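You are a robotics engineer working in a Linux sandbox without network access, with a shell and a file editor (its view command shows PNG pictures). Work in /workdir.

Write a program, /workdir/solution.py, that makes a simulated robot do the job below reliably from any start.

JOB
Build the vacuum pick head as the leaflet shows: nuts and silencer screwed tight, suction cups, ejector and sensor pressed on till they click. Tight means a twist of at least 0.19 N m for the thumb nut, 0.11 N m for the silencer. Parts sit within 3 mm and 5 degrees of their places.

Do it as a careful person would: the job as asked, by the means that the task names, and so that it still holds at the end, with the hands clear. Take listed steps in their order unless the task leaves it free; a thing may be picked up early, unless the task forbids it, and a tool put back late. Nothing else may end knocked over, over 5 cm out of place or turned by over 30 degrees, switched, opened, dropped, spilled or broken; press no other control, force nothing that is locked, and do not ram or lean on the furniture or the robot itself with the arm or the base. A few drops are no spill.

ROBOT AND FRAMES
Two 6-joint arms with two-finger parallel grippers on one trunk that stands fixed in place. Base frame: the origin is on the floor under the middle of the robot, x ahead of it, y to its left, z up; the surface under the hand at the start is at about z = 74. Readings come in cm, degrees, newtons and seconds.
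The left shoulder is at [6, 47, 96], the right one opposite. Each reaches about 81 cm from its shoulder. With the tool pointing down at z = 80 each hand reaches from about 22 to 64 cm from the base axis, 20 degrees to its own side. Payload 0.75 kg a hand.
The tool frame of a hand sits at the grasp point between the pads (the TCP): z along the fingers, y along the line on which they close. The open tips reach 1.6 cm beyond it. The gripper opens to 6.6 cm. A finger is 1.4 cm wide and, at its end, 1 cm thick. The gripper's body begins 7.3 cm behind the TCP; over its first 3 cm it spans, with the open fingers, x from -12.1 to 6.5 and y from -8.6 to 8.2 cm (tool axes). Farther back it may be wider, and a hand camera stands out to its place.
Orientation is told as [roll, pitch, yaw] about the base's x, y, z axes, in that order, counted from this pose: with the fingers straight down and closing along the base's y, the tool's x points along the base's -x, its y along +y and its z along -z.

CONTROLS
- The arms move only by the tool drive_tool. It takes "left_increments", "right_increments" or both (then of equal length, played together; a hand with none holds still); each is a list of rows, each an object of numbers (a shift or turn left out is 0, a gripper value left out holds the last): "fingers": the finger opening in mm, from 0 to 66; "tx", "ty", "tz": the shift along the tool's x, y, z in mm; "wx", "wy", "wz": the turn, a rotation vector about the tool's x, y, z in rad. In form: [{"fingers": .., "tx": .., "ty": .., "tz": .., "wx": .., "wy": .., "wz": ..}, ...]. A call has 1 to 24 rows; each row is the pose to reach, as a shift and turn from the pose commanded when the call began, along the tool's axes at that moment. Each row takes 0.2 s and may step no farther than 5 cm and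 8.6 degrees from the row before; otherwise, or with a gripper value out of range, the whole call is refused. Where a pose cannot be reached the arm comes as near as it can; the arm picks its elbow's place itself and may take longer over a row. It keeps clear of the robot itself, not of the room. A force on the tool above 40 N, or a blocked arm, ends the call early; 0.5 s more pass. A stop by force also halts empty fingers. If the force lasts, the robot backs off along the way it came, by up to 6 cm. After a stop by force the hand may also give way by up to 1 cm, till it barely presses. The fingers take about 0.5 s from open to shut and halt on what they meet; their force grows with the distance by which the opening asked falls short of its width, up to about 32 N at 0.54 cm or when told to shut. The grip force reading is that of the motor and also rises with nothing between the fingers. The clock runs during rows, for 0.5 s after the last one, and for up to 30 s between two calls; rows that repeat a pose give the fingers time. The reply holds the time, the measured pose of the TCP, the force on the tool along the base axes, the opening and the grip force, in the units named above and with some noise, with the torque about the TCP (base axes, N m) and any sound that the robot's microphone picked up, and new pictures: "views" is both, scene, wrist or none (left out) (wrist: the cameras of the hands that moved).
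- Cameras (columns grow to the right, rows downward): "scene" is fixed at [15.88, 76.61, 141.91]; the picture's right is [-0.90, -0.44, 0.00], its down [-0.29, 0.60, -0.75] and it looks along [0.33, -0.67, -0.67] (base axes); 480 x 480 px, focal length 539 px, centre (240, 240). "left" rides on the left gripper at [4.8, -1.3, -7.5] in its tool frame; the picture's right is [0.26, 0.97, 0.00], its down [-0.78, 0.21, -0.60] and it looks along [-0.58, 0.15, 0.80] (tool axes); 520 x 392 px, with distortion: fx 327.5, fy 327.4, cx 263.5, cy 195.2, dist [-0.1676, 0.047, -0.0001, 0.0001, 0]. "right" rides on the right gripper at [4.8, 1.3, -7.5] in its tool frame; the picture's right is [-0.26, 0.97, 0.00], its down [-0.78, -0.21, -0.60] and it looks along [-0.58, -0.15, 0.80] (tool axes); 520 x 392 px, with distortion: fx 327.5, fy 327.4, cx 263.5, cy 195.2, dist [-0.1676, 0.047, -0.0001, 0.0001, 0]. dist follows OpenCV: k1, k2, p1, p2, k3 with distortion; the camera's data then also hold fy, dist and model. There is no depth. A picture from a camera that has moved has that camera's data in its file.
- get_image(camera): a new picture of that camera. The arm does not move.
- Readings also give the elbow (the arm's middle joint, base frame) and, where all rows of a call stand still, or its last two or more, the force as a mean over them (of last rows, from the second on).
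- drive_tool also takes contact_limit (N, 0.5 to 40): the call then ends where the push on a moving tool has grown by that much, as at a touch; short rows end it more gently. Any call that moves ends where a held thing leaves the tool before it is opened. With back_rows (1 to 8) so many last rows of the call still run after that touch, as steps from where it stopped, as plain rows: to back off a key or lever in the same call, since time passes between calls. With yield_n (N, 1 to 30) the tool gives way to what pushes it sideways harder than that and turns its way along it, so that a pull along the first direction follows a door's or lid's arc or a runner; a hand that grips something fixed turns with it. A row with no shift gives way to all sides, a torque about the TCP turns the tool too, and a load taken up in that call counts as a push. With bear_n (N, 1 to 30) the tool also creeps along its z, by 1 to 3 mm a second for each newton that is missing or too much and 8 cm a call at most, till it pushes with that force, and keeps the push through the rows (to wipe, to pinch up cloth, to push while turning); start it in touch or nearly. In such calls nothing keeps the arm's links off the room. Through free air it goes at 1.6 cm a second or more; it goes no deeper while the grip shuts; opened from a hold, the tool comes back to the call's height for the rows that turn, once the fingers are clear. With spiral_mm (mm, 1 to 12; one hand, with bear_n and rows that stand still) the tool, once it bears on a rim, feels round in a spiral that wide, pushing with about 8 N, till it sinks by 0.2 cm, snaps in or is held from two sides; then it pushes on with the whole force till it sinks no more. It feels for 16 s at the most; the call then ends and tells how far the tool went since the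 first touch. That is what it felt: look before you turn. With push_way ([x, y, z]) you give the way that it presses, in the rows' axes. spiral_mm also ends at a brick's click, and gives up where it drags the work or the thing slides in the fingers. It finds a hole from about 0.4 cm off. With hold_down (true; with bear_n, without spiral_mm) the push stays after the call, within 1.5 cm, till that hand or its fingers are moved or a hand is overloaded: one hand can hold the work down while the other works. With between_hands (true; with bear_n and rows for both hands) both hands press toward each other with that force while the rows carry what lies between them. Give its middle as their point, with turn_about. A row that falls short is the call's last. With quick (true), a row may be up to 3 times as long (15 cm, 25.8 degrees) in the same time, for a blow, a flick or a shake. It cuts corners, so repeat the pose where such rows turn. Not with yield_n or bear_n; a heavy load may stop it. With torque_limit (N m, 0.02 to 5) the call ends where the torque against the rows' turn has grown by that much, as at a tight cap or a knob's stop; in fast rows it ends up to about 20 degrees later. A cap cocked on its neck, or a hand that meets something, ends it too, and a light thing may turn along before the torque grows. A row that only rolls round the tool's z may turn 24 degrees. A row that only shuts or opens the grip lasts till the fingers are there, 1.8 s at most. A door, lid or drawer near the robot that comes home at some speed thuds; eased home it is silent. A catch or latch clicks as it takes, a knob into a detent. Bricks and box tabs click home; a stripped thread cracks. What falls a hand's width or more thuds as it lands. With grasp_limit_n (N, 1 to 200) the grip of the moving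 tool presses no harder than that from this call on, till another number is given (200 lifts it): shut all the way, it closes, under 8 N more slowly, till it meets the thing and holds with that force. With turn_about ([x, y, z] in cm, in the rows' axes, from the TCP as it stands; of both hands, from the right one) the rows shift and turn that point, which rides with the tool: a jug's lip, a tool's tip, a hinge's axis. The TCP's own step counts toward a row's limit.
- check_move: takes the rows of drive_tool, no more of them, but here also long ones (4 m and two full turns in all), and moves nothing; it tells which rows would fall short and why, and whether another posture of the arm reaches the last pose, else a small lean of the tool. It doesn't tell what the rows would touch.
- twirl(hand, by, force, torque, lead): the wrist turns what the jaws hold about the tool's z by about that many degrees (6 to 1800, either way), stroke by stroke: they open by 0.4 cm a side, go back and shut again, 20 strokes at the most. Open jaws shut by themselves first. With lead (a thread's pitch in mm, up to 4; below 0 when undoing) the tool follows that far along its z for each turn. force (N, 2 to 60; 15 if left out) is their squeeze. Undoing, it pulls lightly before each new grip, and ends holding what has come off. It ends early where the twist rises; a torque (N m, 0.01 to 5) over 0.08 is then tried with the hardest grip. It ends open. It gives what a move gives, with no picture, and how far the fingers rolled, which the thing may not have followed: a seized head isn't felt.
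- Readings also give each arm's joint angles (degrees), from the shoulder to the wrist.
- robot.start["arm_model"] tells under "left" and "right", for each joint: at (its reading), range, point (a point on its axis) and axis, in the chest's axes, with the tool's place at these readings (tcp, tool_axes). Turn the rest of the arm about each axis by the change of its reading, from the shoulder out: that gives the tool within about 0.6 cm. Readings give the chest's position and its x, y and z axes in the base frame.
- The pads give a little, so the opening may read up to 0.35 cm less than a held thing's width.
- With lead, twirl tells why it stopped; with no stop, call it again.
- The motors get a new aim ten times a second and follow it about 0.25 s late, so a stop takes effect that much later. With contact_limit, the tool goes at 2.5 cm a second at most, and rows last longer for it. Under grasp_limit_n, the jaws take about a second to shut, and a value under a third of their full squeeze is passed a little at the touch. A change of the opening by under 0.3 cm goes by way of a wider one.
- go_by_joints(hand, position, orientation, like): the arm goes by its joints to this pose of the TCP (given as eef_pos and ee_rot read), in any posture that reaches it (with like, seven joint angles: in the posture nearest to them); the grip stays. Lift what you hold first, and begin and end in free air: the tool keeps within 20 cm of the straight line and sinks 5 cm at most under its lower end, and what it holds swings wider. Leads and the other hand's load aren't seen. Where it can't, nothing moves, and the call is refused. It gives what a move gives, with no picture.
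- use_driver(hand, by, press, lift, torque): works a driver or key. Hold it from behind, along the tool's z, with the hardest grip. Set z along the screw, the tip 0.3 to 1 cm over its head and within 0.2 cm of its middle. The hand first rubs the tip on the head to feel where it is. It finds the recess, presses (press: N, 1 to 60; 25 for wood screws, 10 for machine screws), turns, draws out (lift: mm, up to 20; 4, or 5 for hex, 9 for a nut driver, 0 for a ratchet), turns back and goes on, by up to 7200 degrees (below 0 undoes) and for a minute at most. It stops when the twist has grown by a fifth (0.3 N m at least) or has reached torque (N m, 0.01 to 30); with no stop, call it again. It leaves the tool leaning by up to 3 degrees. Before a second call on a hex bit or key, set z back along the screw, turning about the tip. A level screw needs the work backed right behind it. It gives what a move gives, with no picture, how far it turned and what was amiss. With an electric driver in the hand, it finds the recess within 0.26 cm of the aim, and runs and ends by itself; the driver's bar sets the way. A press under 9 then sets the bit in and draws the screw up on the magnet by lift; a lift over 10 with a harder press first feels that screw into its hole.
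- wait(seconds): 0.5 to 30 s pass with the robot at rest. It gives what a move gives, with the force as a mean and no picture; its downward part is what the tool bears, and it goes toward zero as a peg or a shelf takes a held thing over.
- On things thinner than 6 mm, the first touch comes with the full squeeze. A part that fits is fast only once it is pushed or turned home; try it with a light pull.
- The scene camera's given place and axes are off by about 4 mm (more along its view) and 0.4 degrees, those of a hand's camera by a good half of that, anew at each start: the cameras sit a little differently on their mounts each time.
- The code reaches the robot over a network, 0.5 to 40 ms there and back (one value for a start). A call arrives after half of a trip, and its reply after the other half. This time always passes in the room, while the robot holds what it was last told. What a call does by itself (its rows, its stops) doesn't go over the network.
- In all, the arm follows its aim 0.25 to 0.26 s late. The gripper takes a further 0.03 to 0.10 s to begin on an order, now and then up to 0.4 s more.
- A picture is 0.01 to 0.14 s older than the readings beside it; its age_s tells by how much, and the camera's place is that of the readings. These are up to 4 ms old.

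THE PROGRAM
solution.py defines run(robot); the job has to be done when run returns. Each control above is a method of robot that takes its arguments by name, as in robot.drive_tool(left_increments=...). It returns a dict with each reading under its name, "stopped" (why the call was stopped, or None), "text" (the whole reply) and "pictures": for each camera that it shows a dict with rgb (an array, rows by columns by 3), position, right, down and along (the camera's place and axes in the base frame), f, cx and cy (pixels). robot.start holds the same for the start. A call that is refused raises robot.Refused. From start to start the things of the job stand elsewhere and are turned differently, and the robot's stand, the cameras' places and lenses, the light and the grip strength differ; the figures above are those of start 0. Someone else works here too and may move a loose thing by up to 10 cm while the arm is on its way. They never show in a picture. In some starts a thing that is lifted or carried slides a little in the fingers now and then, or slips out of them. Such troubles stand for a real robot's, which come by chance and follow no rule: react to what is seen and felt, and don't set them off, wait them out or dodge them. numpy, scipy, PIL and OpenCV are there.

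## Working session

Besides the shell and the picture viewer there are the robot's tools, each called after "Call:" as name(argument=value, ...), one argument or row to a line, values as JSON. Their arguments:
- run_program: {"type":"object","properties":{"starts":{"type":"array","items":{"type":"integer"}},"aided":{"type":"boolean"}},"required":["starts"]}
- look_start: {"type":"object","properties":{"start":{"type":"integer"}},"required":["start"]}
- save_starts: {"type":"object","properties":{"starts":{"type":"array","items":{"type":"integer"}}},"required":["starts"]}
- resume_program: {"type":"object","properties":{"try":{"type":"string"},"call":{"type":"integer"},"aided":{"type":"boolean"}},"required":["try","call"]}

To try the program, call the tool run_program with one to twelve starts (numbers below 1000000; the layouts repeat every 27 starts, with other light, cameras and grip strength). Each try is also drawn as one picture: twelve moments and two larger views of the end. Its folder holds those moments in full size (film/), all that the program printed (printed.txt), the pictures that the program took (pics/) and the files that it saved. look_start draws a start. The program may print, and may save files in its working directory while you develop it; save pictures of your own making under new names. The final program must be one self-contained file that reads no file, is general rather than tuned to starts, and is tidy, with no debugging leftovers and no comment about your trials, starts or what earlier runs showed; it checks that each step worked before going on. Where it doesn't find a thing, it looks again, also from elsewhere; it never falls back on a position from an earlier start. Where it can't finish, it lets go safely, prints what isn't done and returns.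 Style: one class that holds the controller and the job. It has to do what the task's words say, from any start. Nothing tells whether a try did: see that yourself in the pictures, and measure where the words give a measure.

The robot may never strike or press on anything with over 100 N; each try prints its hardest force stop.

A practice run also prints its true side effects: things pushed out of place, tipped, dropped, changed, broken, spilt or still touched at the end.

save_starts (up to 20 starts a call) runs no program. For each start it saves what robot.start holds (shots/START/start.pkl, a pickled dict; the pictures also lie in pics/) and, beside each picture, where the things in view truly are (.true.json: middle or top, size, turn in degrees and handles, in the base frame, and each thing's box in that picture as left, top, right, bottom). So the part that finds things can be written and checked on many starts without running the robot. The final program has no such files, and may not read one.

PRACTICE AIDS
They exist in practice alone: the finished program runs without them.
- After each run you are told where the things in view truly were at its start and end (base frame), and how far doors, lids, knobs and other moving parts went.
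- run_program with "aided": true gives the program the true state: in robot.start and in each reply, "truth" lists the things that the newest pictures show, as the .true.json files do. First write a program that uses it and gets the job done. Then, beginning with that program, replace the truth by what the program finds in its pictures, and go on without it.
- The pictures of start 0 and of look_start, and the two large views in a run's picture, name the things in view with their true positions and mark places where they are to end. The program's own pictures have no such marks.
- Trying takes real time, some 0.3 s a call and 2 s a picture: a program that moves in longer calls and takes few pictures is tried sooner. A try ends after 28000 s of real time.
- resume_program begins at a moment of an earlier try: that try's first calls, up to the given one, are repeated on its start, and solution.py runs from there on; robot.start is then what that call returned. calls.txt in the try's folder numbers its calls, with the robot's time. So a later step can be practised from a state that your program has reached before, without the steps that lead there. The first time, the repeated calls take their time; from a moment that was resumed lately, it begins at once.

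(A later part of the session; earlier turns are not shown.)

```bash
cd /workdir && cat src/d_ctrl.py
```

```text
# ---------------------------------------------------------------------------- controller and job

# Rows of x, y on the hand's own side, height over the table, yaw and lean.
OVERVIEW = ((22, 48, 30, 0, -10), (22, 28, 30, 0, -10), (22, 8, 30, 0, -10), (40, 6, 25, -15, 10),
            (48, 20, 25, 0, 10), (50, 44, 25, 0, 10))
BODY_TURNS = (0, -8, 8, -16, 16, -24, 24, -36, 36, -50, 50, -65, 65, -80, 80)
STROKE, GRIP_PLAY = 150 * DEG, 10 * DEG
# Where a part is tried on its seat after each look: outward from the shoulder, and across.
PECKS = (((0, 0), (-0.17, 0), (0.17, 0)), ((0, 0), (0, 0.17), (0, -0.17)),
         ((0, 0), (-0.3, 0.14), (0.3, -0.14), (-0.3, -0.14), (0.3, 0.14)))


class Unfinished(Exception):
    """The job cannot go on."""


class Setback(Exception):
    """One attempt at a step has failed; the step may be tried again."""


# A step has also failed where its pictures or poses leave the fitting without an answer.
FAILURES = (Setback, ValueError, cv2.error)


@dataclass
class Load:
    """A part in a hand: its pose in the tool's axes, and that pose as the camera last saw it."""
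    hand: str
    kind: Kind
    width: float
    pose: np.ndarray
    seen: np.ndarray


@dataclass
class Move:
    """How a part is to be taken, and the rest that it goes to, unless it goes to its seat."""
    cost: float
    hand: str
    grasp: int
    spin: int
    rest: np.ndarray


class PickHeadBuilder:
    """Calibrates both arms on the body, finds the parts and mounts them in the leaflet's order."""

    def __init__(self, robot):
        self.robot = robot
        self.state = dict(robot.start)
        self.random = np.random.default_rng(0)
        self.shoulder = {hand: np.add(robot.start["chest position"],
                                      robot.start["arm_model"][hand]["point"][1])
                         for hand in HANDS}
        self.aim = {hand: self.resting_aim(hand) for hand in HANDS}
        self.stated_mount = {
            hand: inverse(self.reading(hand)) @ self.stated_camera(robot.start["pictures"][hand])
            for hand in HANDS}
        self.mount = dict(self.stated_mount)
        self.offsets = {hand: np.zeros(6) for hand in HANDS}
        self.grey = {name: self.table_grey(picture["rgb"])
                     for name, picture in robot.start["pictures"].items()}
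        self.lens, self.blind = {}, {}
        for hand in HANDS:
            shot = self.shot_from(hand, robot.start["pictures"][hand])
            self.lens[hand], self.blind[hand] = shot.lens, grown(shot.hidden, 6)
            cv2.rectangle(self.blind[hand], (0, 0), shot.hidden.shape[::-1], 1, 30)
        self.body = None
        self.table = ((20.0, -65.0, 0.0), (79.0, 65.0, 0.0))
        self.fixtures = [Thing(UNSEEN, flat_pose(60, 0, -90 * DEG))]
        self.loose = []
        self.begun, self.filled, self.pushed, self.finished = [], [], [], []
        self.load = None
        self.opening = {hand: self.gap(hand) for hand in HANDS}
        self.sounds = ""
        self.surveys = self.patience = 0
        self.in_doubt = True

    # ------------------------------------------------------------------------ readings

    def call(self, control, **arguments):
        reply = getattr(self.robot, control)(**arguments)
        self.state.update(reply)
        self.sounds += "".join(line for line in reply["text"].splitlines() if "heard" in line)
        return reply

    def reading(self, hand):
        """The tool's pose as the motors tell it."""
        pose = shift(*self.state[hand + "_eef_pos"])
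        pose[:3, :3] = Rotation.from_euler("xyz", self.state[hand + "_ee_rot"], True).as_matrix()
        return pose @ TOOL_DOWN

    def resting_aim(self, hand):
        """The likely command of an arm at rest: the pose read, less the arm's sag."""
        joints = arm_joints(self.shoulder[hand], self.reading(hand))
        return arm_chain(self.shoulder[hand], joints - (0, 0.72 * DEG, 0, 0, 0, 0))[0]

    def joints(self, hand):
        angles = np.delete(self.state[hand + "_joint angles"], 2) * DEG
        angles[[0, 3, 5]] *= -SIDE[hand]
        return angles

    def gap(self, hand):
        return self.state[hand + "_finger_gap"]

    def holds(self, hand):
        return self.load is not None and self.load.hand == hand

    def corrected(self, hand, joints, reading):
        """The true pose of the tool for this reading."""
        true, read = (arm_chain(self.shoulder[hand], joints + extra)[0]
                      for extra in (self.offsets[hand], 0))
        return true @ inverse(read) @ reading

    def tool(self, hand):
        return self.corrected(hand, self.joints(hand), self.reading(hand))

    def joints_for(self, hand, tools):
        """What the joints read when the tool truly has this pose, or these poses."""
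        return arm_joints(self.shoulder[hand], tools) - self.offsets[hand]

    def posture_cost(self, hand, tools):
        """How awkward tool poses are for an arm; infinite where it does not reach them."""
        joints = self.joints_for(hand, tools)
        _, _, elbow, roll, pitch, spin = np.moveaxis(joints, -1, 0) / DEG
        spare = np.minimum(joints - JOINT_LOW, JOINT_HIGH - joints).min(-1) / DEG
        lean = 1 + tools[..., 2, 2]
        cost = (4 * lean + 25 * excess(lean, 0.45) + (excess(52, elbow) / 20) ** 2
                + (excess(32, pitch) / 14) ** 2 + (excess(np.abs(roll), 30) / 50) ** 2
                + (spin / 250) ** 2 + excess(3, spare))
        return np.where((spare > 0) & (lean < 0.6), cost, np.inf)

    # ------------------------------------------------------------------------ pictures

    @staticmethod
    def stated_camera(picture):
        pose = shift(*picture["position"])
        axes = np.array([picture[axis] for axis in ("right", "down", "along")]).T
        pose[:3, :3] = Rotation.from_matrix(axes).as_matrix()
        return pose

    @staticmethod
    def table_grey(rgb):
        """The commonest colour among a picture's brighter pixels."""
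        colours = rgb[::4, ::4].reshape(-1, 3).astype(float)
        colours = colours[colours.mean(1) > 0.55 * np.percentile(colours.mean(1), 90)]
        grey = np.median(colours, 0)
        for width in (40, 25, 15, 15):
            weights = np.exp(-(norm(colours - grey) / width) ** 2) + 1e-12
            grey = weights @ colours / weights.sum()
        return grey

    def shot_from(self, name, picture):
        rgb = (picture["rgb"] / self.grey[name]).astype(np.float32)
        lens = (picture["f"], picture.get("fy", picture["f"]), picture["cx"], picture["cy"],
                *picture.get("dist", (0, 0))[:2])
        if name not in HANDS:
            return Shot(rgb, lens, self.stated_camera(picture), np.zeros(rgb.shape[:2], np.uint8))
        hidden = finger_mask(lens, rgb.shape[:2], self.mount[name], self.gap(name), 2)
        return Shot(rgb, lens, self.tool(name) @ self.mount[name], hidden, name,
                    self.joints(name), self.reading(name), self.gap(name))

    def look(self, name):
        return self.shot_from(name, self.call("get_image", camera=name)["pictures"][name])

    # ------------------------------------------------------------------------ motion

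    def send(self, hand, steps, fingers, **options):
        """Commands these small motions from the present aim, one a row."""
        rows = [dict(zip(("wx", "wy", "wz", "tx", "ty", "tz"),
                         map(float, step * np.array([1, 1, 1, 10, 10, 10])))) for step in steps]
        if fingers is not None:
            rows[0]["fingers"] = float(np.clip(10 * fingers, 0, 66))
            self.opening[hand] = fingers or self.opening[hand]
        try:
            reply = self.call("drive_tool", **{hand + "_increments": rows}, **options)
        except self.robot.Refused as refusal:
            raise Setback(f"a move was refused: {refusal}") from refusal
        if "hand out of reach" in reply["text"] and not reply["stopped"]:
            reply = dict(reply, stopped="a pose is out of reach")
        if not reply["stopped"]:
            self.aim[hand] = self.aim[hand] @ motion(steps[-1])
        elif "commanded pose is now the measured one" in reply["stopped"]:
            self.aim[hand] = self.reading(hand)
        else:
            self.aim[hand] = self.resting_aim(hand)
        if self.holds(hand) and self.gap(hand) < self.load.width - 0.7:
            name, gap = self.load.kind.name, self.gap(hand)
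            self.load = replace(self.load, width=gap) if gap > 0.3 else None
            raise Setback(f"the {name} has slipped")
        return reply

    def drive(self, hand, aims, fingers=None, **options):
        """Commands these poses, one a row; returns the reply of the last call."""
        for first in range(0, len(aims), 20):
            steps = [vector_of(inverse(self.aim[hand]) @ aim) for aim in aims[first:first + 20]]
            reply = self.send(hand, steps, fingers, **options)
            if reply["stopped"]:
                break
        return reply

    def roll(self, hand, angle, **options):
        """Turns the last joint alone to this angle."""
        way = angle - arm_joints(self.shoulder[hand], self.aim[hand])[5]
        angles = np.r_[np.linspace(0, way, 2 + int(abs(way) / (23.5 * DEG)))[1:], way]
        return self.send(hand, np.outer(angles, (0, 0, 1, 0, 0, 0)), None, **options)

    def follow(self, hand, path, pace=4.0, rest=1, push=None, **options):
        """Leads the joints along a path of readings, at pace cm a row, allowing for friction.

        With push, a force in base axes, the commands end as far beyond the path as gives that
        force. Without, the way is free, and what the joints miss corrects the known command.
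        """
        shoulder = self.shoulder[hand]
        place = self.joints_for(hand, self.tool(hand))
        command = arm_joints(shoulder, self.aim[hand])
        stations, moved = [command], np.zeros(6, bool)
        for goal in path:
            moving = np.abs(goal - place) > SMALLEST_TRIM
            command = np.where(moving, goal + joint_lead(goal, goal > place), command)
            place, moved = np.where(moving, goal, place), moved | moving
            stations.append(command)
        if push is not None:
            stations.append(command + self.levers(hand)[3:].T @ push / JOINT_STIFFNESS)
        reply = self.drive(hand, self.rows_along(hand, stations, pace, rest), **options)
        if push is None and not reply["stopped"]:
            miss = self.joints_for(hand, self.tool(hand)) - place
            miss -= 0.6 * np.clip(miss, -JOINT_SCATTER, JOINT_SCATTER)
            self.aim[hand] = arm_chain(shoulder, command + miss * moved)[0]
        return reply

    def rows_along(self, hand, stations, pace, rest):
        """Poses along a path of joint commands, no farther apart than a row may step."""
        dense = np.concatenate([np.linspace(a, b, 2 + int(np.abs(b - a).max() / (1.0 * DEG)))[1:]
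                                for a, b in zip(stations, stations[1:])])
        poses = [self.aim[hand]] + [arm_chain(self.shoulder[hand], joints)[0] for joints in dense]
        rows = [poses[0]]
        for pose, following in zip(poses[1:], poses[2:]):
            step = inverse(rows[-1]) @ following
            if norm(step[:3, 3]) > pace or np.trace(step) < 2 + 2 * np.cos(8.3 * DEG):
                rows.append(pose)
        return rows[1:] + [poses[-1]] * (1 + rest)

    def slide(self, hand, tool, pace=2.0, **options):
        """Moves the tool straight to a nearby pose."""
        start = self.tool(hand)
        whole = vector_of(inverse(start) @ tool)
        count = 1 + int(max(norm(whole[3:]) / 1.5, norm(whole[:3]) / (6 * DEG)))
        path = self.joints_for(hand, np.array([start @ motion(whole * (i + 1) / count)
                                               for i in range(count)]))
        if np.isnan(path).any():
            raise Setback("a pose is out of reach")
        return self.follow(hand, path, pace, **options)

    def settle(self, hand, tool, across=0.06, upright=0.2, tries=6):
        """Trims the joints till the tool truly rests at the pose.

        Once height and lean are right, only the joints with little friction are used.
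        """
        for attempt in range(tries + 1):
            now = self.tool(hand)
            miss = np.r_[vector_of(tool @ inverse(now))[:3], tool[:3, 3] - now[:3, 3]]
            roughly = abs(miss[5]) < upright and norm(miss[:2]) < 1.1 * DEG
            if roughly and norm(miss[3:5]) < across and abs(miss[2]) < (0.2 + 3 * across) * DEG:
                return True
            if attempt == tries:
                return False
            place = self.joints_for(hand, now)
            free, rows = ([0, 4, 5], [2, 3, 4]) if roughly else (list(range(6)),) * 2
            change = np.zeros(6)
            change[free] = np.linalg.solve(self.levers(hand)[np.ix_(rows, free)], miss[rows])
            if not np.abs(change).max() < 12 * DEG:
                raise Setback("the arm does not come to its pose")
            if self.follow(hand, [place + change], 2.0, 0)["stopped"]:
                return False

    def reach(self, hand, tool, across, upright, tries=3, pace=2.0):
        """Brings the tool straight to a nearby pose in free air, and trims it there."""
        stopped = self.slide(hand, tool, pace)["stopped"]
        if not stopped:
            self.settle(hand, tool, across, upright, tries)
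        if stopped or norm((tool - self.tool(hand))[:3, 3]) > 0.8:
            raise Setback("the hand did not get to its place")

    def descend(self, hand, tool, across):
        """Comes down to a pose close over something, in steps that cannot overshoot it."""
        for height in (1.5, 0.6):
            if self.tool(hand)[2, 3] > tool[2, 3] + height + 0.5:
                self.slide(hand, shift(z=height) @ tool)
        self.reach(hand, tool, across, 0.25)

    def bear_down(self, hand, force):
        """Presses down harder by this force, without a move aside."""
        return self.follow(hand, [], 0.3, 2, -force * UP)

    def wiggle(self, hand, size):
        """Stirs and twists the tool about its place, by the joints that have little friction."""
        angles = np.arange(1, 17) * np.pi / 4
        ways = size * np.c_[3 * DEG * np.sin(1.5 * angles), np.cos(angles), np.sin(angles)]
        joints = np.tile(arm_joints(self.shoulder[hand], self.aim[hand]), (18, 1))
        joints[:16, [0, 4, 5]] += np.linalg.solve(self.levers(hand)[2:5, [0, 4, 5]], ways.T).T
        return self.drive(hand, [arm_chain(self.shoulder[hand], row)[0] for row in joints])

    def levers(self, hand):
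        """The tool's small motion about its own place for a radian of each joint, as columns."""
        tool, screws = arm_chain(self.shoulder[hand], self.joints(hand) + self.offsets[hand])
        return adjoint(shift(*-tool[:3, 3])) @ screws

    def relax(self, hand):
        """Commands the pose that the arm has, so that it presses on nothing."""
        joints = self.joints_for(hand, self.tool(hand))
        leads = joint_lead(joints, True) + joint_lead(joints, False)
        sag = (0, 0.28 * leads[1], 0.14 * DEG, 0, 0, 0)
        stations = [arm_joints(self.shoulder[hand], self.aim[hand]), joints + sag]
        self.drive(hand, self.rows_along(hand, stations, 1.0, 0))

    def set_fingers(self, hand, gap, squeeze=200):
        return self.drive(hand, [self.aim[hand]] * 2, fingers=gap, grasp_limit_n=squeeze)

    def way_is_clear(self, hand, tools):
        """Whether a path soon rises above the parts, and keeps off all that is known."""
        load = points_of(self.load) if self.holds(hand) else ()
        wide = self.gap(hand) if self.holds(hand) else 6.6
        places = tools[:, :3, 3]
        for things, wanted, slope in (([], 9.5, 0.6), (self.things(), 2.5, 0.2)):
            room = gripper_room(tools, min(self.gap(hand), 4), wide, things, wanted, load)
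            ends = [room[end] + slope * norm((places - places[end])[:, :2]) for end in (0, -1)]
            if (room < np.minimum(np.minimum(*ends), wanted) - 0.5).any():
                return False
        return True

    def swing_to(self, hand, tool, **options):
        """Moves the tool to a pose by the joints, the shoulder lifting it as far as is needed."""
        shoulder, offsets = self.shoulder[hand], self.offsets[hand]
        start, end = self.joints_for(hand, np.array([self.tool(hand), tool]))
        if np.isnan(end).any():
            raise Setback("a pose is out of reach")
        lifts = sorted(product((0, 5, 10, 16, 24, 34), repeat=2), key=sum)
        for first, last in DEG * np.multiply.outer(lifts, (0, -1, 0, 0, 0, 0)):
            path = [start, start + first, end + last, end]
            joints = np.concatenate([np.linspace(a, b, 2 + int(np.abs(b - a).max() / (3 * DEG)))
                                     for a, b in zip(path, path[1:])])
            if self.way_is_clear(hand, np.array([arm_chain(shoulder, row + offsets)[0]
                                                 for row in joints])):
                break
        else:
            note("no clear way")  #D
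            path = [start, start + first / 2, end + last / 2, end]
        reply = self.follow(hand, path[1:], **options)
        if reply["stopped"]:
            raise Setback("the arm was stopped on its way: " + reply["stopped"])

    def park(self, hand):
        """Takes a hand out of the other one's way, over its own side of the table."""
        rest = leaning_tool(*self.shoulder[hand][:2] + (24, 0), TABLE + 26)
        if norm(self.tool(hand)[:3, 3] - rest[:3, 3]) > 4:
            self.swing_to(hand, rest)

    def travel(self, hand, tool, **options):
        self.park(HANDS[1 - HANDS.index(hand)])
        self.swing_to(hand, tool, **options)

    # ------------------------------------------------------------------------ vantage points

    def vantages(self, hand, points, distances, count):
        """Tool poses in free air that show the points; their lines of sight, shares and costs."""
        target, draw = points.mean(0), partial(self.random.uniform, size=count)
        angles = np.c_[draw(-180, 180), draw(0, 55), draw(-180, 180)]
        tools = np.tile(np.eye(4), (count, 1, 1))
        tools[:, :3, :3] = Rotation.from_euler("ZYZ", angles, True).as_matrix() @ TOOL_DOWN[:3, :3]
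        lines = unit(sight_lines(self.lens[hand], np.c_[draw(215, 305), draw(70, 230)]))
        lines = np.einsum("nij,nj->ni", (tools @ self.mount[hand])[:, :3, :3], lines)
        tools[:, :3, 3] = (target - lines * draw(*distances)[:, None]
                           - (tools @ self.mount[hand])[:, :3, 3])
        costs = self.posture_cost(hand, tools)
        good = np.flatnonzero(np.isfinite(costs) & (lines[:, 2] < -0.55))[:200]
        good = good[(gripper_room(tools[good], 4.0, 6.6, self.things(), 3.0) > 2.5)
                    & (tools[good, 2, 3] > TABLE + 8.5)]
        cameras = tools[good] @ self.mount[hand]
        pixels = project(self.lens[hand], carry_all(np.linalg.inv(cameras), points))
        shares = (sample(self.blind[hand], pixels, 1) == 0).mean(1) if len(good) else good
        return tools[good], lines[good], shares, costs[good]

    def view(self, points, distances, earlier=(), slope=60 * DEG, hands=HANDS):
        """Takes a picture of the points from about this slope, and unlike the earlier ones."""
        target, choices = points.mean(0), []
        for hand in [shot.hand for shot in earlier[:1]] or hands:
            tools, lines, shares, costs = self.vantages(hand, points, distances, 2500)
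            rays = target - lines[:, None] * np.arange(3.5, 12)[:, None]
            blocked = (1 - room_at(self.things(), rays, 1.0).min(1)).clip(0, 1)
            costs += 8 * (1 - shares) + 3 * blocked
            costs += 2.5 * np.abs(np.arcsin(-lines[:, 2]) - slope)
            costs += 0.6 * np.abs(self.joints_for(hand, tools) - self.joints(hand)).max(1)
            for shot in earlier:
                costs += 7 * excess(0.6, norm(lines - unit(target - shot.camera[:3, 3])))
            choices += [(cost, hand, tool) for cost, tool in zip(costs, tools)]
        if not choices:
            raise Setback("a place cannot be looked at")
        _, hand, tool = min(choices, key=lambda choice: choice[0])
        self.travel(hand, tool, fingers=6.6)
        return self.look(hand)

    def views(self, points, distances):
        first = self.view(points, distances)
        return [first, self.view(points, distances, [first])]

    # ------------------------------------------------------------------------ calibration

    def camera_of(self, shot):
        """Where the camera was for a shot, by the calibration as it now stands."""
        return self.corrected(shot.hand, shot.joints, shot.reading) @ self.mount[shot.hand]

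    def calibration_slopes(self, hand, joints, body):
        """How the body's pose, as seen, changes with joint offsets, camera mount and body."""
        tool, screws = arm_chain(self.shoulder[hand], joints + self.offsets[hand])
        slopes = np.zeros((6, 27))
        first = 12 * HANDS.index(hand)
        slopes[:, first:first + 6] = -adjoint(inverse(body)) @ screws
        slopes[:, first + 6:first + 12] = -adjoint(inverse(body) @ tool @ self.mount[hand])
        slopes[2:5, 24:] = np.eye(3)
        return slopes

    def solve_calibration(self, views, finger_fits):
        """Fits joint offsets, camera mounts and the body's place to all views of the body.

        Returns the covariance of the result and each view's misfit.
        """
        joint_prior = np.diag(1 / (np.array([1.5, 1.0, 1.5, 3.0, 3.0, 3.0]) * DEG) ** 2)
        mount_prior = firmness(0.25 * DEG, (0.15, 0.15, 0.35))
        for _ in range(8):
            information, pull, misfits = np.zeros((27, 27)), np.zeros(27), []
            information[24:, 24:] = np.diag([10, 0.05, 0.05])
            for first, hand in zip((0, 12), HANDS):
                arm, mount = slice(first, first + 6), slice(first + 6, first + 12)
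                information[arm, arm] += joint_prior
                pull[arm] -= joint_prior @ self.offsets[hand]
                ties = [(self.stated_mount[hand], mount_prior)] + finger_fits[hand]
                for target, weight in ties:
                    information[mount, mount] += weight
                    pull[mount] += weight @ vector_of(inverse(self.mount[hand]) @ target)
            for shot, local, weight in views:
                miss = vector_of(inverse(self.body) @ self.camera_of(shot) @ local)
                slopes = self.calibration_slopes(shot.hand, shot.joints, self.body)
                misfits.append(np.sqrt(miss @ weight @ miss / 6))
                weight = weight / (1 + (misfits[-1] / 3) ** 2)
                information += slopes.T @ weight @ slopes
                pull += slopes.T @ weight @ miss
            change = np.linalg.solve(information, pull)
            for first, hand in zip((0, 12), HANDS):
                self.offsets[hand] = self.offsets[hand] + change[first:first + 6]
                self.mount[hand] = self.mount[hand] @ motion(change[first + 6:first + 12])
            self.body = self.body @ motion(np.r_[0, 0, change[24:], 0])
        return np.linalg.inv(information), np.array(misfits)

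    def fit_fingers(self, shot):
        """The camera's mount as the outline of the fingers shows it, and its information."""
        bare = replace(shot, camera=np.eye(4), hidden=np.zeros_like(shot.hidden))
        fit = fit_model([bare], finger_edges, inverse(self.mount[shot.hand]),
                        firmness(0.3 * DEG, 0.4), (14, 8, 4, 2, 2))
        if fit.share < 0.6:
            return []
        spread = np.linalg.inv(fit.information + firmness(5 * DEG, 5.0))
        spread += np.linalg.inv(firmness(0.5 * DEG, 0.04))
        to_camera = adjoint(fit.pose)
        return [(inverse(fit.pose), np.linalg.inv(to_camera @ spread @ to_camera.T))]

    def sight_body(self, shot, spread, search):
        """The body's pose in the axes of a camera known only to this spread, and its weight."""
        camera = self.camera_of(shot)
        shots, guess = [replace(shot, camera=camera)], self.body
        if search:
            yaws = bearing(self.body[:3, 0]) + np.arange(-12, 13, 3) * DEG
            guess, _ = search_body(shots, self.body[:3, 3], 12, yaws)
        prior = np.linalg.inv(spread + np.linalg.inv(firmness(1 * DEG, 1.0 if search else 0.3)))
        fit = fit_model(shots, partial(body_edges, details=False), guess, prior, (16, 10, 6, 4))
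        fit = fit_model(shots, body_edges, fit.pose, firmness(10 * DEG, 5.0), (5, 3, 2, 2))
        if fit.share < 0.6 or fit.count < 100:
            return []
        local = inverse(camera) @ fit.pose
        to_body = adjoint(inverse(local))
        spread = to_body @ np.linalg.inv(firmness(0.06 * DEG, 0.03)) @ to_body.T
        spread += 2 * np.linalg.inv(fit.information + firmness(10 * DEG, 5.0))
        return [(shot, local, np.linalg.inv(spread))]

    def locate_body(self, shots):
        """Finds the body roughly; tells whether the shots show it."""
        body, merit = search_body(shots, (45, 0), 36, np.arange(0, 360, 6) * DEG)
        note("body", body[:2, 3], bearing(body[:3, 0]) / DEG, merit)  #D
        self.body = body if merit > 0.45 else None
        return merit > 0.45

    def calibrate(self):
        """Learns how far the joints' readings and the cameras' stated places are off."""
        shots, views, finger_fits = [], [], {hand: [] for hand in HANDS}
        covariance, _ = self.solve_calibration(views, finger_fits)
        for hand in sorted(HANDS, key=lambda name: -SIDE[name] * self.body[1, 3]):
            for _ in range(14):
                good = sum(shot.hand == hand for shot, _, _ in views)
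                tools, _, shares, costs = self.vantages(hand, self.outline(), (24, 46), 6000)
                tools = tools[(shares >= min(0.9, shares.max(initial=0))) & (costs < 4)]
                if good == 7 or not len(tools):
                    break
                slopes = [self.calibration_slopes(hand, joints, self.body)
                          for joints in self.joints_for(hand, tools)]
                spreads = [slope @ covariance @ slope.T for slope in slopes]
                gains = np.linalg.slogdet(np.eye(6) + firmness(0.15 * DEG, 0.06) @ spreads)[1]
                choice = np.argmax(gains - 0.04 * norm(tools[:, :3, 3] - self.body[:3, 3]))
                self.travel(hand, tools[choice], fingers=6.6 if good < 5 else 4.0)
                shots.append(self.look(hand))
                finger_fits[hand] += self.fit_fingers(shots[-1])
                views += self.sight_body(shots[-1], spreads[choice], True)
                covariance, _ = self.solve_calibration(views, finger_fits)
        views = [view for shot in shots for view in self.sight_body(shot, np.zeros((6, 6)), False)]
        _, misfits = self.solve_calibration(views, finger_fits)
        note("calibrated", len(shots), misfits, self.body[:2, 3], bearing(self.body[:3, 0]) / DEG, [self.offsets[h] / DEG for h in HANDS])  #D
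        return all(sum(misfit < 3.5 for (shot, _, _), misfit in zip(views, misfits)
                       if shot.hand == hand) >= 5 for hand in HANDS)
```

```bash
cd /workdir && cat src/b_vision.py; cat src/x_drop.py; cat t50.py; cat t52.py; cat rp.py
```

```text
# ---------------------------------------------------------------------------- pictures

BRIGHTER = np.array([0.58, 0.58, 0.58])
BLUER = np.array([-0.8, 0.0, 0.6])
ANY_STEP = np.zeros(3)


@dataclass
class Shot:
    """A picture with the table's grey scaled to 1, and the state of the arm that took it."""
    rgb: np.ndarray
    lens: tuple
    camera: np.ndarray
    hidden: np.ndarray
    hand: str = None
    joints: np.ndarray = None
    reading: np.ndarray = None
    gap: float = 0.0


@dataclass
class Fit:
    """A model's pose, what the edges tell of it, and what share and number of them match."""
    pose: np.ndarray
    information: np.ndarray
    share: float = 0.0
    count: int = 0


def project(lens, points):
    """Pixels of points given in the camera's axes; far off the picture for those out of view."""
    fx, fy, cx, cy, k1, k2 = lens
    plane = points[..., :2] / np.maximum(points[..., 2:], 0.2)
    square = np.minimum((plane ** 2).sum(-1, keepdims=True), 2.0)
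    return plane * (1 + k1 * square + k2 * square ** 2) * (fx, fy) + (cx, cy)


def sight_lines(lens, pixels):
    fx, fy, cx, cy, k1, k2 = lens
    plane = bent = (np.asarray(pixels, float) - (cx, cy)) / (fx, fy)
    for _ in range(10):
        square = (plane ** 2).sum(-1, keepdims=True)
        plane = bent / (1 + k1 * square + k2 * square ** 2)
    return np.concatenate([plane, np.ones_like(plane[..., :1])], -1)


def pixels_of(shot, points):
    return project(shot.lens, carry(inverse(shot.camera), points))


def on_level(shot, pixels, z):
    """Where the lines of sight through these pixels meet the level z."""
    lines = sight_lines(shot.lens, pixels) @ shot.camera[:3, :3].T
    eye = shot.camera[:3, 3]
    return eye + lines * (z - eye[2]) / np.minimum(lines[..., 2:], -1e-3)


def sample(image, pixels, outside=0.0):
    """The image's values at an (n, m, 2) array of pixels."""
    return cv2.remap(image, pixels.astype(np.float32), None, cv2.INTER_LINEAR,
                     borderMode=cv2.BORDER_CONSTANT, borderValue=(outside,) * 3)


def shown(shot, points):
    """Which points lie within the picture and are not hidden in it."""
    return sample(shot.hidden, pixels_of(shot, points)[None], 1)[0] == 0


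def paint_hull(mask, pixels):
    corners = np.clip(pixels * 8, -2e4, 2e4).astype(np.int32)
    cv2.fillConvexPoly(mask, cv2.convexHull(corners), 1, shift=3)


def grown(mask, pixels):
    return cv2.dilate(mask, np.ones((2 * pixels + 1,) * 2, np.uint8))


def top_view(shot, low, high, z, step):
    """The picture redrawn as a map of the level z, indexed [x, y], and where it is known."""
    x, y = np.meshgrid(np.arange(low[0], high[0], step), np.arange(low[1], high[1], step),
                       indexing="ij")
    pixels = pixels_of(shot, np.stack([x, y, np.full_like(x, z)], -1))
    return sample(shot.rgb, pixels), sample(shot.hidden, pixels, 1) == 0


def trace_edges(shot, seen, tangents, steps, reach):
    """Looks for the picture's edge across each model edge, within reach pixels.

    Going to the left of its tangent, as seen by the camera, an edge must show the given step in
    colour. Returns the pixels found, the normals, which were in view and which were found.
    """
    pixels = project(shot.lens, seen)
    along = unit(project(shot.lens, seen + 0.01 * tangents) - pixels)
    normals = np.c_[along[:, 1], -along[:, 0]]
    pitch = max(0.5, reach / 12)
    offsets = np.arange(-round(reach / pitch) - 3, round(reach / pitch) + 4) * pitch
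    track = pixels[:, None] + offsets[:, None] * normals[:, None]
    colours = sum(sample(shot.rgb, track + side * along[:, None]) for side in (-1, 0, 1)) / 3
    covered = sample(shot.hidden, track, 1) > 0
    change = colours[:, 4:] - colours[:, :-4]
    strength = norm(change)
    wrong = np.einsum("nsc,nc->ns", change, steps) < 0.15 * strength * norm(steps)[:, None]
    tints = steps - steps.mean(1, keepdims=True)
    tinted = np.einsum("nsc,nc->ns", colours / (colours.mean(2, keepdims=True) + 0.1), tints)
    wrong &= tinted[:, 4:] - tinted[:, :-4] < 0.03
    middle = strength[:, 1:-1]
    peak = (middle >= strength[:, :-2]) & (middle > strength[:, 2:]) & (middle > 0.035)
    peak &= ~(wrong[:, 1:-1] | covered[:, 1:-5] | covered[:, 5:-1])
    merit = peak * np.sqrt(middle) * np.exp(-0.7 * (offsets[3:-3] / reach) ** 2)
    best, rows = merit.argmax(1), np.arange(len(seen))
    before, at, after = (strength[rows, best + i] for i in range(3))
    fine = 0.5 * (before - after) / np.minimum(before - 2 * at + after, -1e-9)
    found = pixels + (offsets[best + 3] + pitch * fine)[:, None] * normals
    centre = len(offsets) // 2
    in_view = ~covered[:, centre - 2:centre + 3].any(1) & (seen[:, 2] > 1)
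    return found, normals, in_view, in_view & peak[rows, best]


def match_edges(shot, edges_of, pose, reach):
    """Model points with a picture edge near them, those edges, and how many points are in view."""
    local = inverse(shot.camera) @ pose
    points, tangents, steps = edges_of(shot, pose)
    if not len(points):
        return points, points[:, :2], points[:, :2], 0
    found, normals, in_view, good = trace_edges(
        shot, carry(local, points), tangents @ local[:3, :3].T, steps, reach)
    return points[good], found[good], normals[good], in_view.sum()


def fit_model(shots, edges_of, guess, prior, reaches):
    """Moves a model till its edges lie on those of the pictures.

    edges_of(shot, pose) gives the points, tangents and colour steps of the edges that a shot
    would show; prior is the information that ties the pose to the guess.
    """
    fit = Fit(guess, np.zeros((6, 6)))
    for reach in reaches:
        matches = [match_edges(shot, edges_of, fit.pose, reach) for shot in shots]
        scale = max(0.4, reach / 4)
        for _ in range(3):
            fit.information, counts = np.zeros((6, 6)), []
            pull = -prior @ vector_of(inverse(guess) @ fit.pose)
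            for shot, (points, found, normals, _) in zip(shots, matches):
                local = inverse(shot.camera) @ fit.pose
                seen = carry(local, points)
                pixels = project(shot.lens, seen)
                misses = ((found - pixels) * normals).sum(1)
                nudged = project(shot.lens, seen + 1e-3 * local[:3, :3].T[:, None])
                slopes = ((nudged - pixels) * normals).sum(2).T / 1e-3
                slopes = np.c_[np.cross(points, slopes), slopes]
                weights = 1 / (scale ** 2 + misses ** 2)
                fit.information += slopes.T @ (slopes * weights[:, None])
                pull += slopes.T @ (weights * misses)
                allowed = 0.45 + 0.2 * reach + 0.025 * shot.lens[0] / norm(seen)
                counts.append(int((np.abs(misses) < allowed).sum()))
            fit.pose = fit.pose @ motion(np.linalg.solve(fit.information + prior, pull))
        fit.count = sum(counts)
        fit.share = np.mean([count / max(match[3], 20) for count, match in zip(counts, matches)])
    return fit


def line_edge(start, end, step, spacing=0.5):
    start, end = np.asarray(start, float), np.asarray(end, float)
    count = max(2, int(norm(end - start) / spacing))
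    points = start + (end - start) * (np.arange(count)[:, None] + 1) / (count + 1)
    return points, np.tile(unit(end - start), (count, 1)), np.tile(step, (count, 1))


def ring_of(radius, count=8):
    """Points on a level circle about the origin."""
    angles = np.arange(count) * 2 * np.pi / count
    return radius * np.c_[np.cos(angles), np.sin(angles), np.zeros(count)]


def circle_edge(centre, radius, step, count=20):
    """A level circle; step is the change of colour into it, seen from above."""
    spokes = ring_of(1.0, count)
    return np.add(centre, radius * spokes), np.cross(UP, spokes), np.tile(step, (count, 1))


def rectangle_edges(low, high, z, step, spacing=0.5):
    corners = [(low[0], low[1], z), (high[0], low[1], z), (high[0], high[1], z),
               (low[0], high[1], z)]
    return [line_edge(corners[i - 1], corners[i], step, spacing) for i in range(4)]


def joined(edges):
    return tuple(np.concatenate(column) for column in zip(*edges))


def chosen(edges, which):
    return tuple(column[which] for column in edges)


# ---- practice only: lets a carried part fall now and then, to try the recovery
import zlib
_drop = {"left": 3, "armed": False}
_lift, _drive, _init = PickHeadBuilder.lift, PickHeadBuilder.drive, PickHeadBuilder.__init__
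def _new_init(self, robot):
    _drop["rng"] = np.random.default_rng(zlib.crc32(robot.start["pictures"]["scene"]["rgb"].tobytes()))
    _init(self, robot)
def _new_lift(self, part, move):
    _drop["armed"] = False
    _lift(self, part, move)
    chance = {"stem": 0.13, "cup": 0.15, "nut": 0.2}.get(part.kind.name, 0.3)
    _drop["armed"] = _drop["left"] > 0 and _drop["rng"].random() < chance
def _new_drive(self, hand, aims, fingers=None, **options):
    if _drop["armed"] and self.holds(hand) and len(aims) > 3:
        _drop["armed"] = False; _drop["left"] -= 1
        k = int(_drop["rng"].integers(0, len(aims)))
        if k: _drive(self, hand, aims[:k], fingers, **options)
        note("DROP", self.load.kind.name, (self.tool(hand) @ self.load.pose)[:3, 3], k, len(aims), "on body", carry(inverse(self.body), self.tool(hand)[:3, 3]))
        self.call("drive_tool", **{hand + "_increments": [{"fingers": 10 * self.load.width + 6}] + [{"tx": 0}] * 3 + [{"fingers": 0}] + [{"tx": 0}] * 3})
        return _drive(self, hand, [self.aim[hand]], fingers, **options)
    return _drive(self, hand, aims, fingers, **options)
PickHeadBuilder.lift, PickHeadBuilder.drive, PickHeadBuilder.__init__ = _new_lift, _new_drive, _new_init
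from rp import *
import re
def upside_down(kind,pose):
    m=kind.solids[0].pose
    return pose@m@turn(np.pi)@inverse(m)
for run in sorted(glob.glob('runs/031_start*')):
    txt=open(run+'/notes.txt',errors='ignore').read()
    ev=re.findall(r'\[(\d+)\]   at grasp \[([^\]]*)\] (.*)\n\[(\d+)\]   shut ([\d.]+) 2.5\n',txt)
    if not ev: continue
    L=load(run); b=builder(run,'3')
    for n,miss,tr,n2,gap in ev:
        head=re.findall(r'(?:FETCH|SHIFT) (\w+) (\w+) cost \S+ lean (\d+)/(\d+) grip \[([^\]]*)\]',txt[:txt.index(f'[{n2}]   shut')])[-1]
        if head[0]!='nut': continue
        i=int(n2)+1
        if L[i][0]!='get_image': continue
        s=shot_of(b,L,i); h=s.hand
        t=min([t for t in G['_TRUTH'][0] if t['name']=='thumb nut'],key=lambda t:norm(t['centre']-b.tool(h)[:3,3]))
        grip=np.array(head[4].split(),float)
        tools=grasps_of(NUT)[0]; flat=tools.reshape(-1,4,4); 
        cand=flat[(norm(flat[:,:3,3]-grip)<.02)&(abs(np.degrees(np.arccos(-flat[:,2,2]))-int(head[2]))<1)]
        held=min((inverse(c) for c in cand),key=lambda H:-(b.tool(h)@H)[2,2] if int(head[2])<60 else abs((b.tool(h)@H)[2,2]))
        held=shift(*-np.array(miss.split(),float)*(1,0,1))@held
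        out=[]
        for H in (held,upside_down(NUT,held)):
            b.load=Load(h,NUT,2.5,H,H); f=b.sight_load(s,2*DEG,.3); out.append('%.2f %3d'%(f.share,f.count))
        print(run[-3:],i,'lean',head[2],'true tilt',t['tilt'],out)
import re,glob,numpy as np
np.set_printoptions(precision=2,suppress=True)
tot=0
for f in sorted(glob.glob('runs/0[23]*_start*/notes.txt')):
    if int(f[5:8])<28: continue
    kind=None; base=None; ev=[]; n=0; seen=False
    for l in open(f,errors='ignore'):
        m=re.search(r'\] (FETCH|SHIFT) (\w+) (\w+) cost \S+ lean (\d+)/(\d+)',l)
        if m: kind=m[2]; lean=m[5]; n+=1; base=None; seen=False; drop=False
        m=re.search(r'at grasp .*true-est \[([^\]]*)\]',l)
        if m: base=np.array(m[1].split(),float)
        if 'DROP' in l: drop=True
        m=re.search(r'^\[(\d+)\]   load .*\] (\d+) (\d+) ([\d.]+) .*true-est \[([^\]]*)\] tilt (\d+)/(\d+)',l)
        if m and base is not None and not seen:
            d=np.array(m[5].split(),float)-base; seen=True
            if abs(d[2])>.35 or abs(int(m[6])-int(m[7]))>5: ev.append(f'{kind}@{m[1]} lean{lean} {d} t{m[6]}/{m[7]} sh{m[4]}')
        if ('left the tool' in l or 'has slipped' in l) and kind and not drop: ev.append('OUT '+kind+l[:6]); drop=True
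    tot+=n
    if ev: print(f[5:17],n,' | '.join(ev))
print(tot, len([f for f in glob.glob('runs/0[23]*_start*/notes.txt') if int(f[5:8])>=28]))
"""replay helpers for whole-job runs"""
from off import *
G={'note':lambda *a:None}
src=source('a_base','b_vision','c_parts','c_scene','d_ctrl','e_plan','f_job')
dev=source('z_dev'); dev=dev[dev.index('_NAME ='):dev.index('_run = run')]
exec(src+'\nimport pickle as _pk, time as _time\n_TRUTH=[None]\n'+dev,G); globals().update({k:v for k,v in G.items() if not k.startswith('__') and k not in('run','load','sheet')})
def builder(run,ck): return G['restore'](None,f'{run}/ck_{ck}.pkl')
def shot_of(b,L,i):
    for n,k,o in L[max(0,i-60):i+1]: b.state.update(o)
    c=L[i][1].get('camera'); G['_TRUTH'][0]=L[i][2].get('truth')
    return b.shot_from(c,dec(L[i][2]['pictures'][c]))
def looks(L,a,b_): return [i for i in range(a,b_+1) if L[i][0]=='get_image']
def overlay(shot,part,half=45,k=4):
    uv=pixels_of(shot,middle_of(part)); im,f=crop(shot,uv,half,k)
    e=edges_of_kind(part.kind,shot,part.pose) if part.kind is not BODY else body_edges(shot,part.pose)
    return dots(im,f(pixels_of(shot,carry(part.pose,e[0]))))
```

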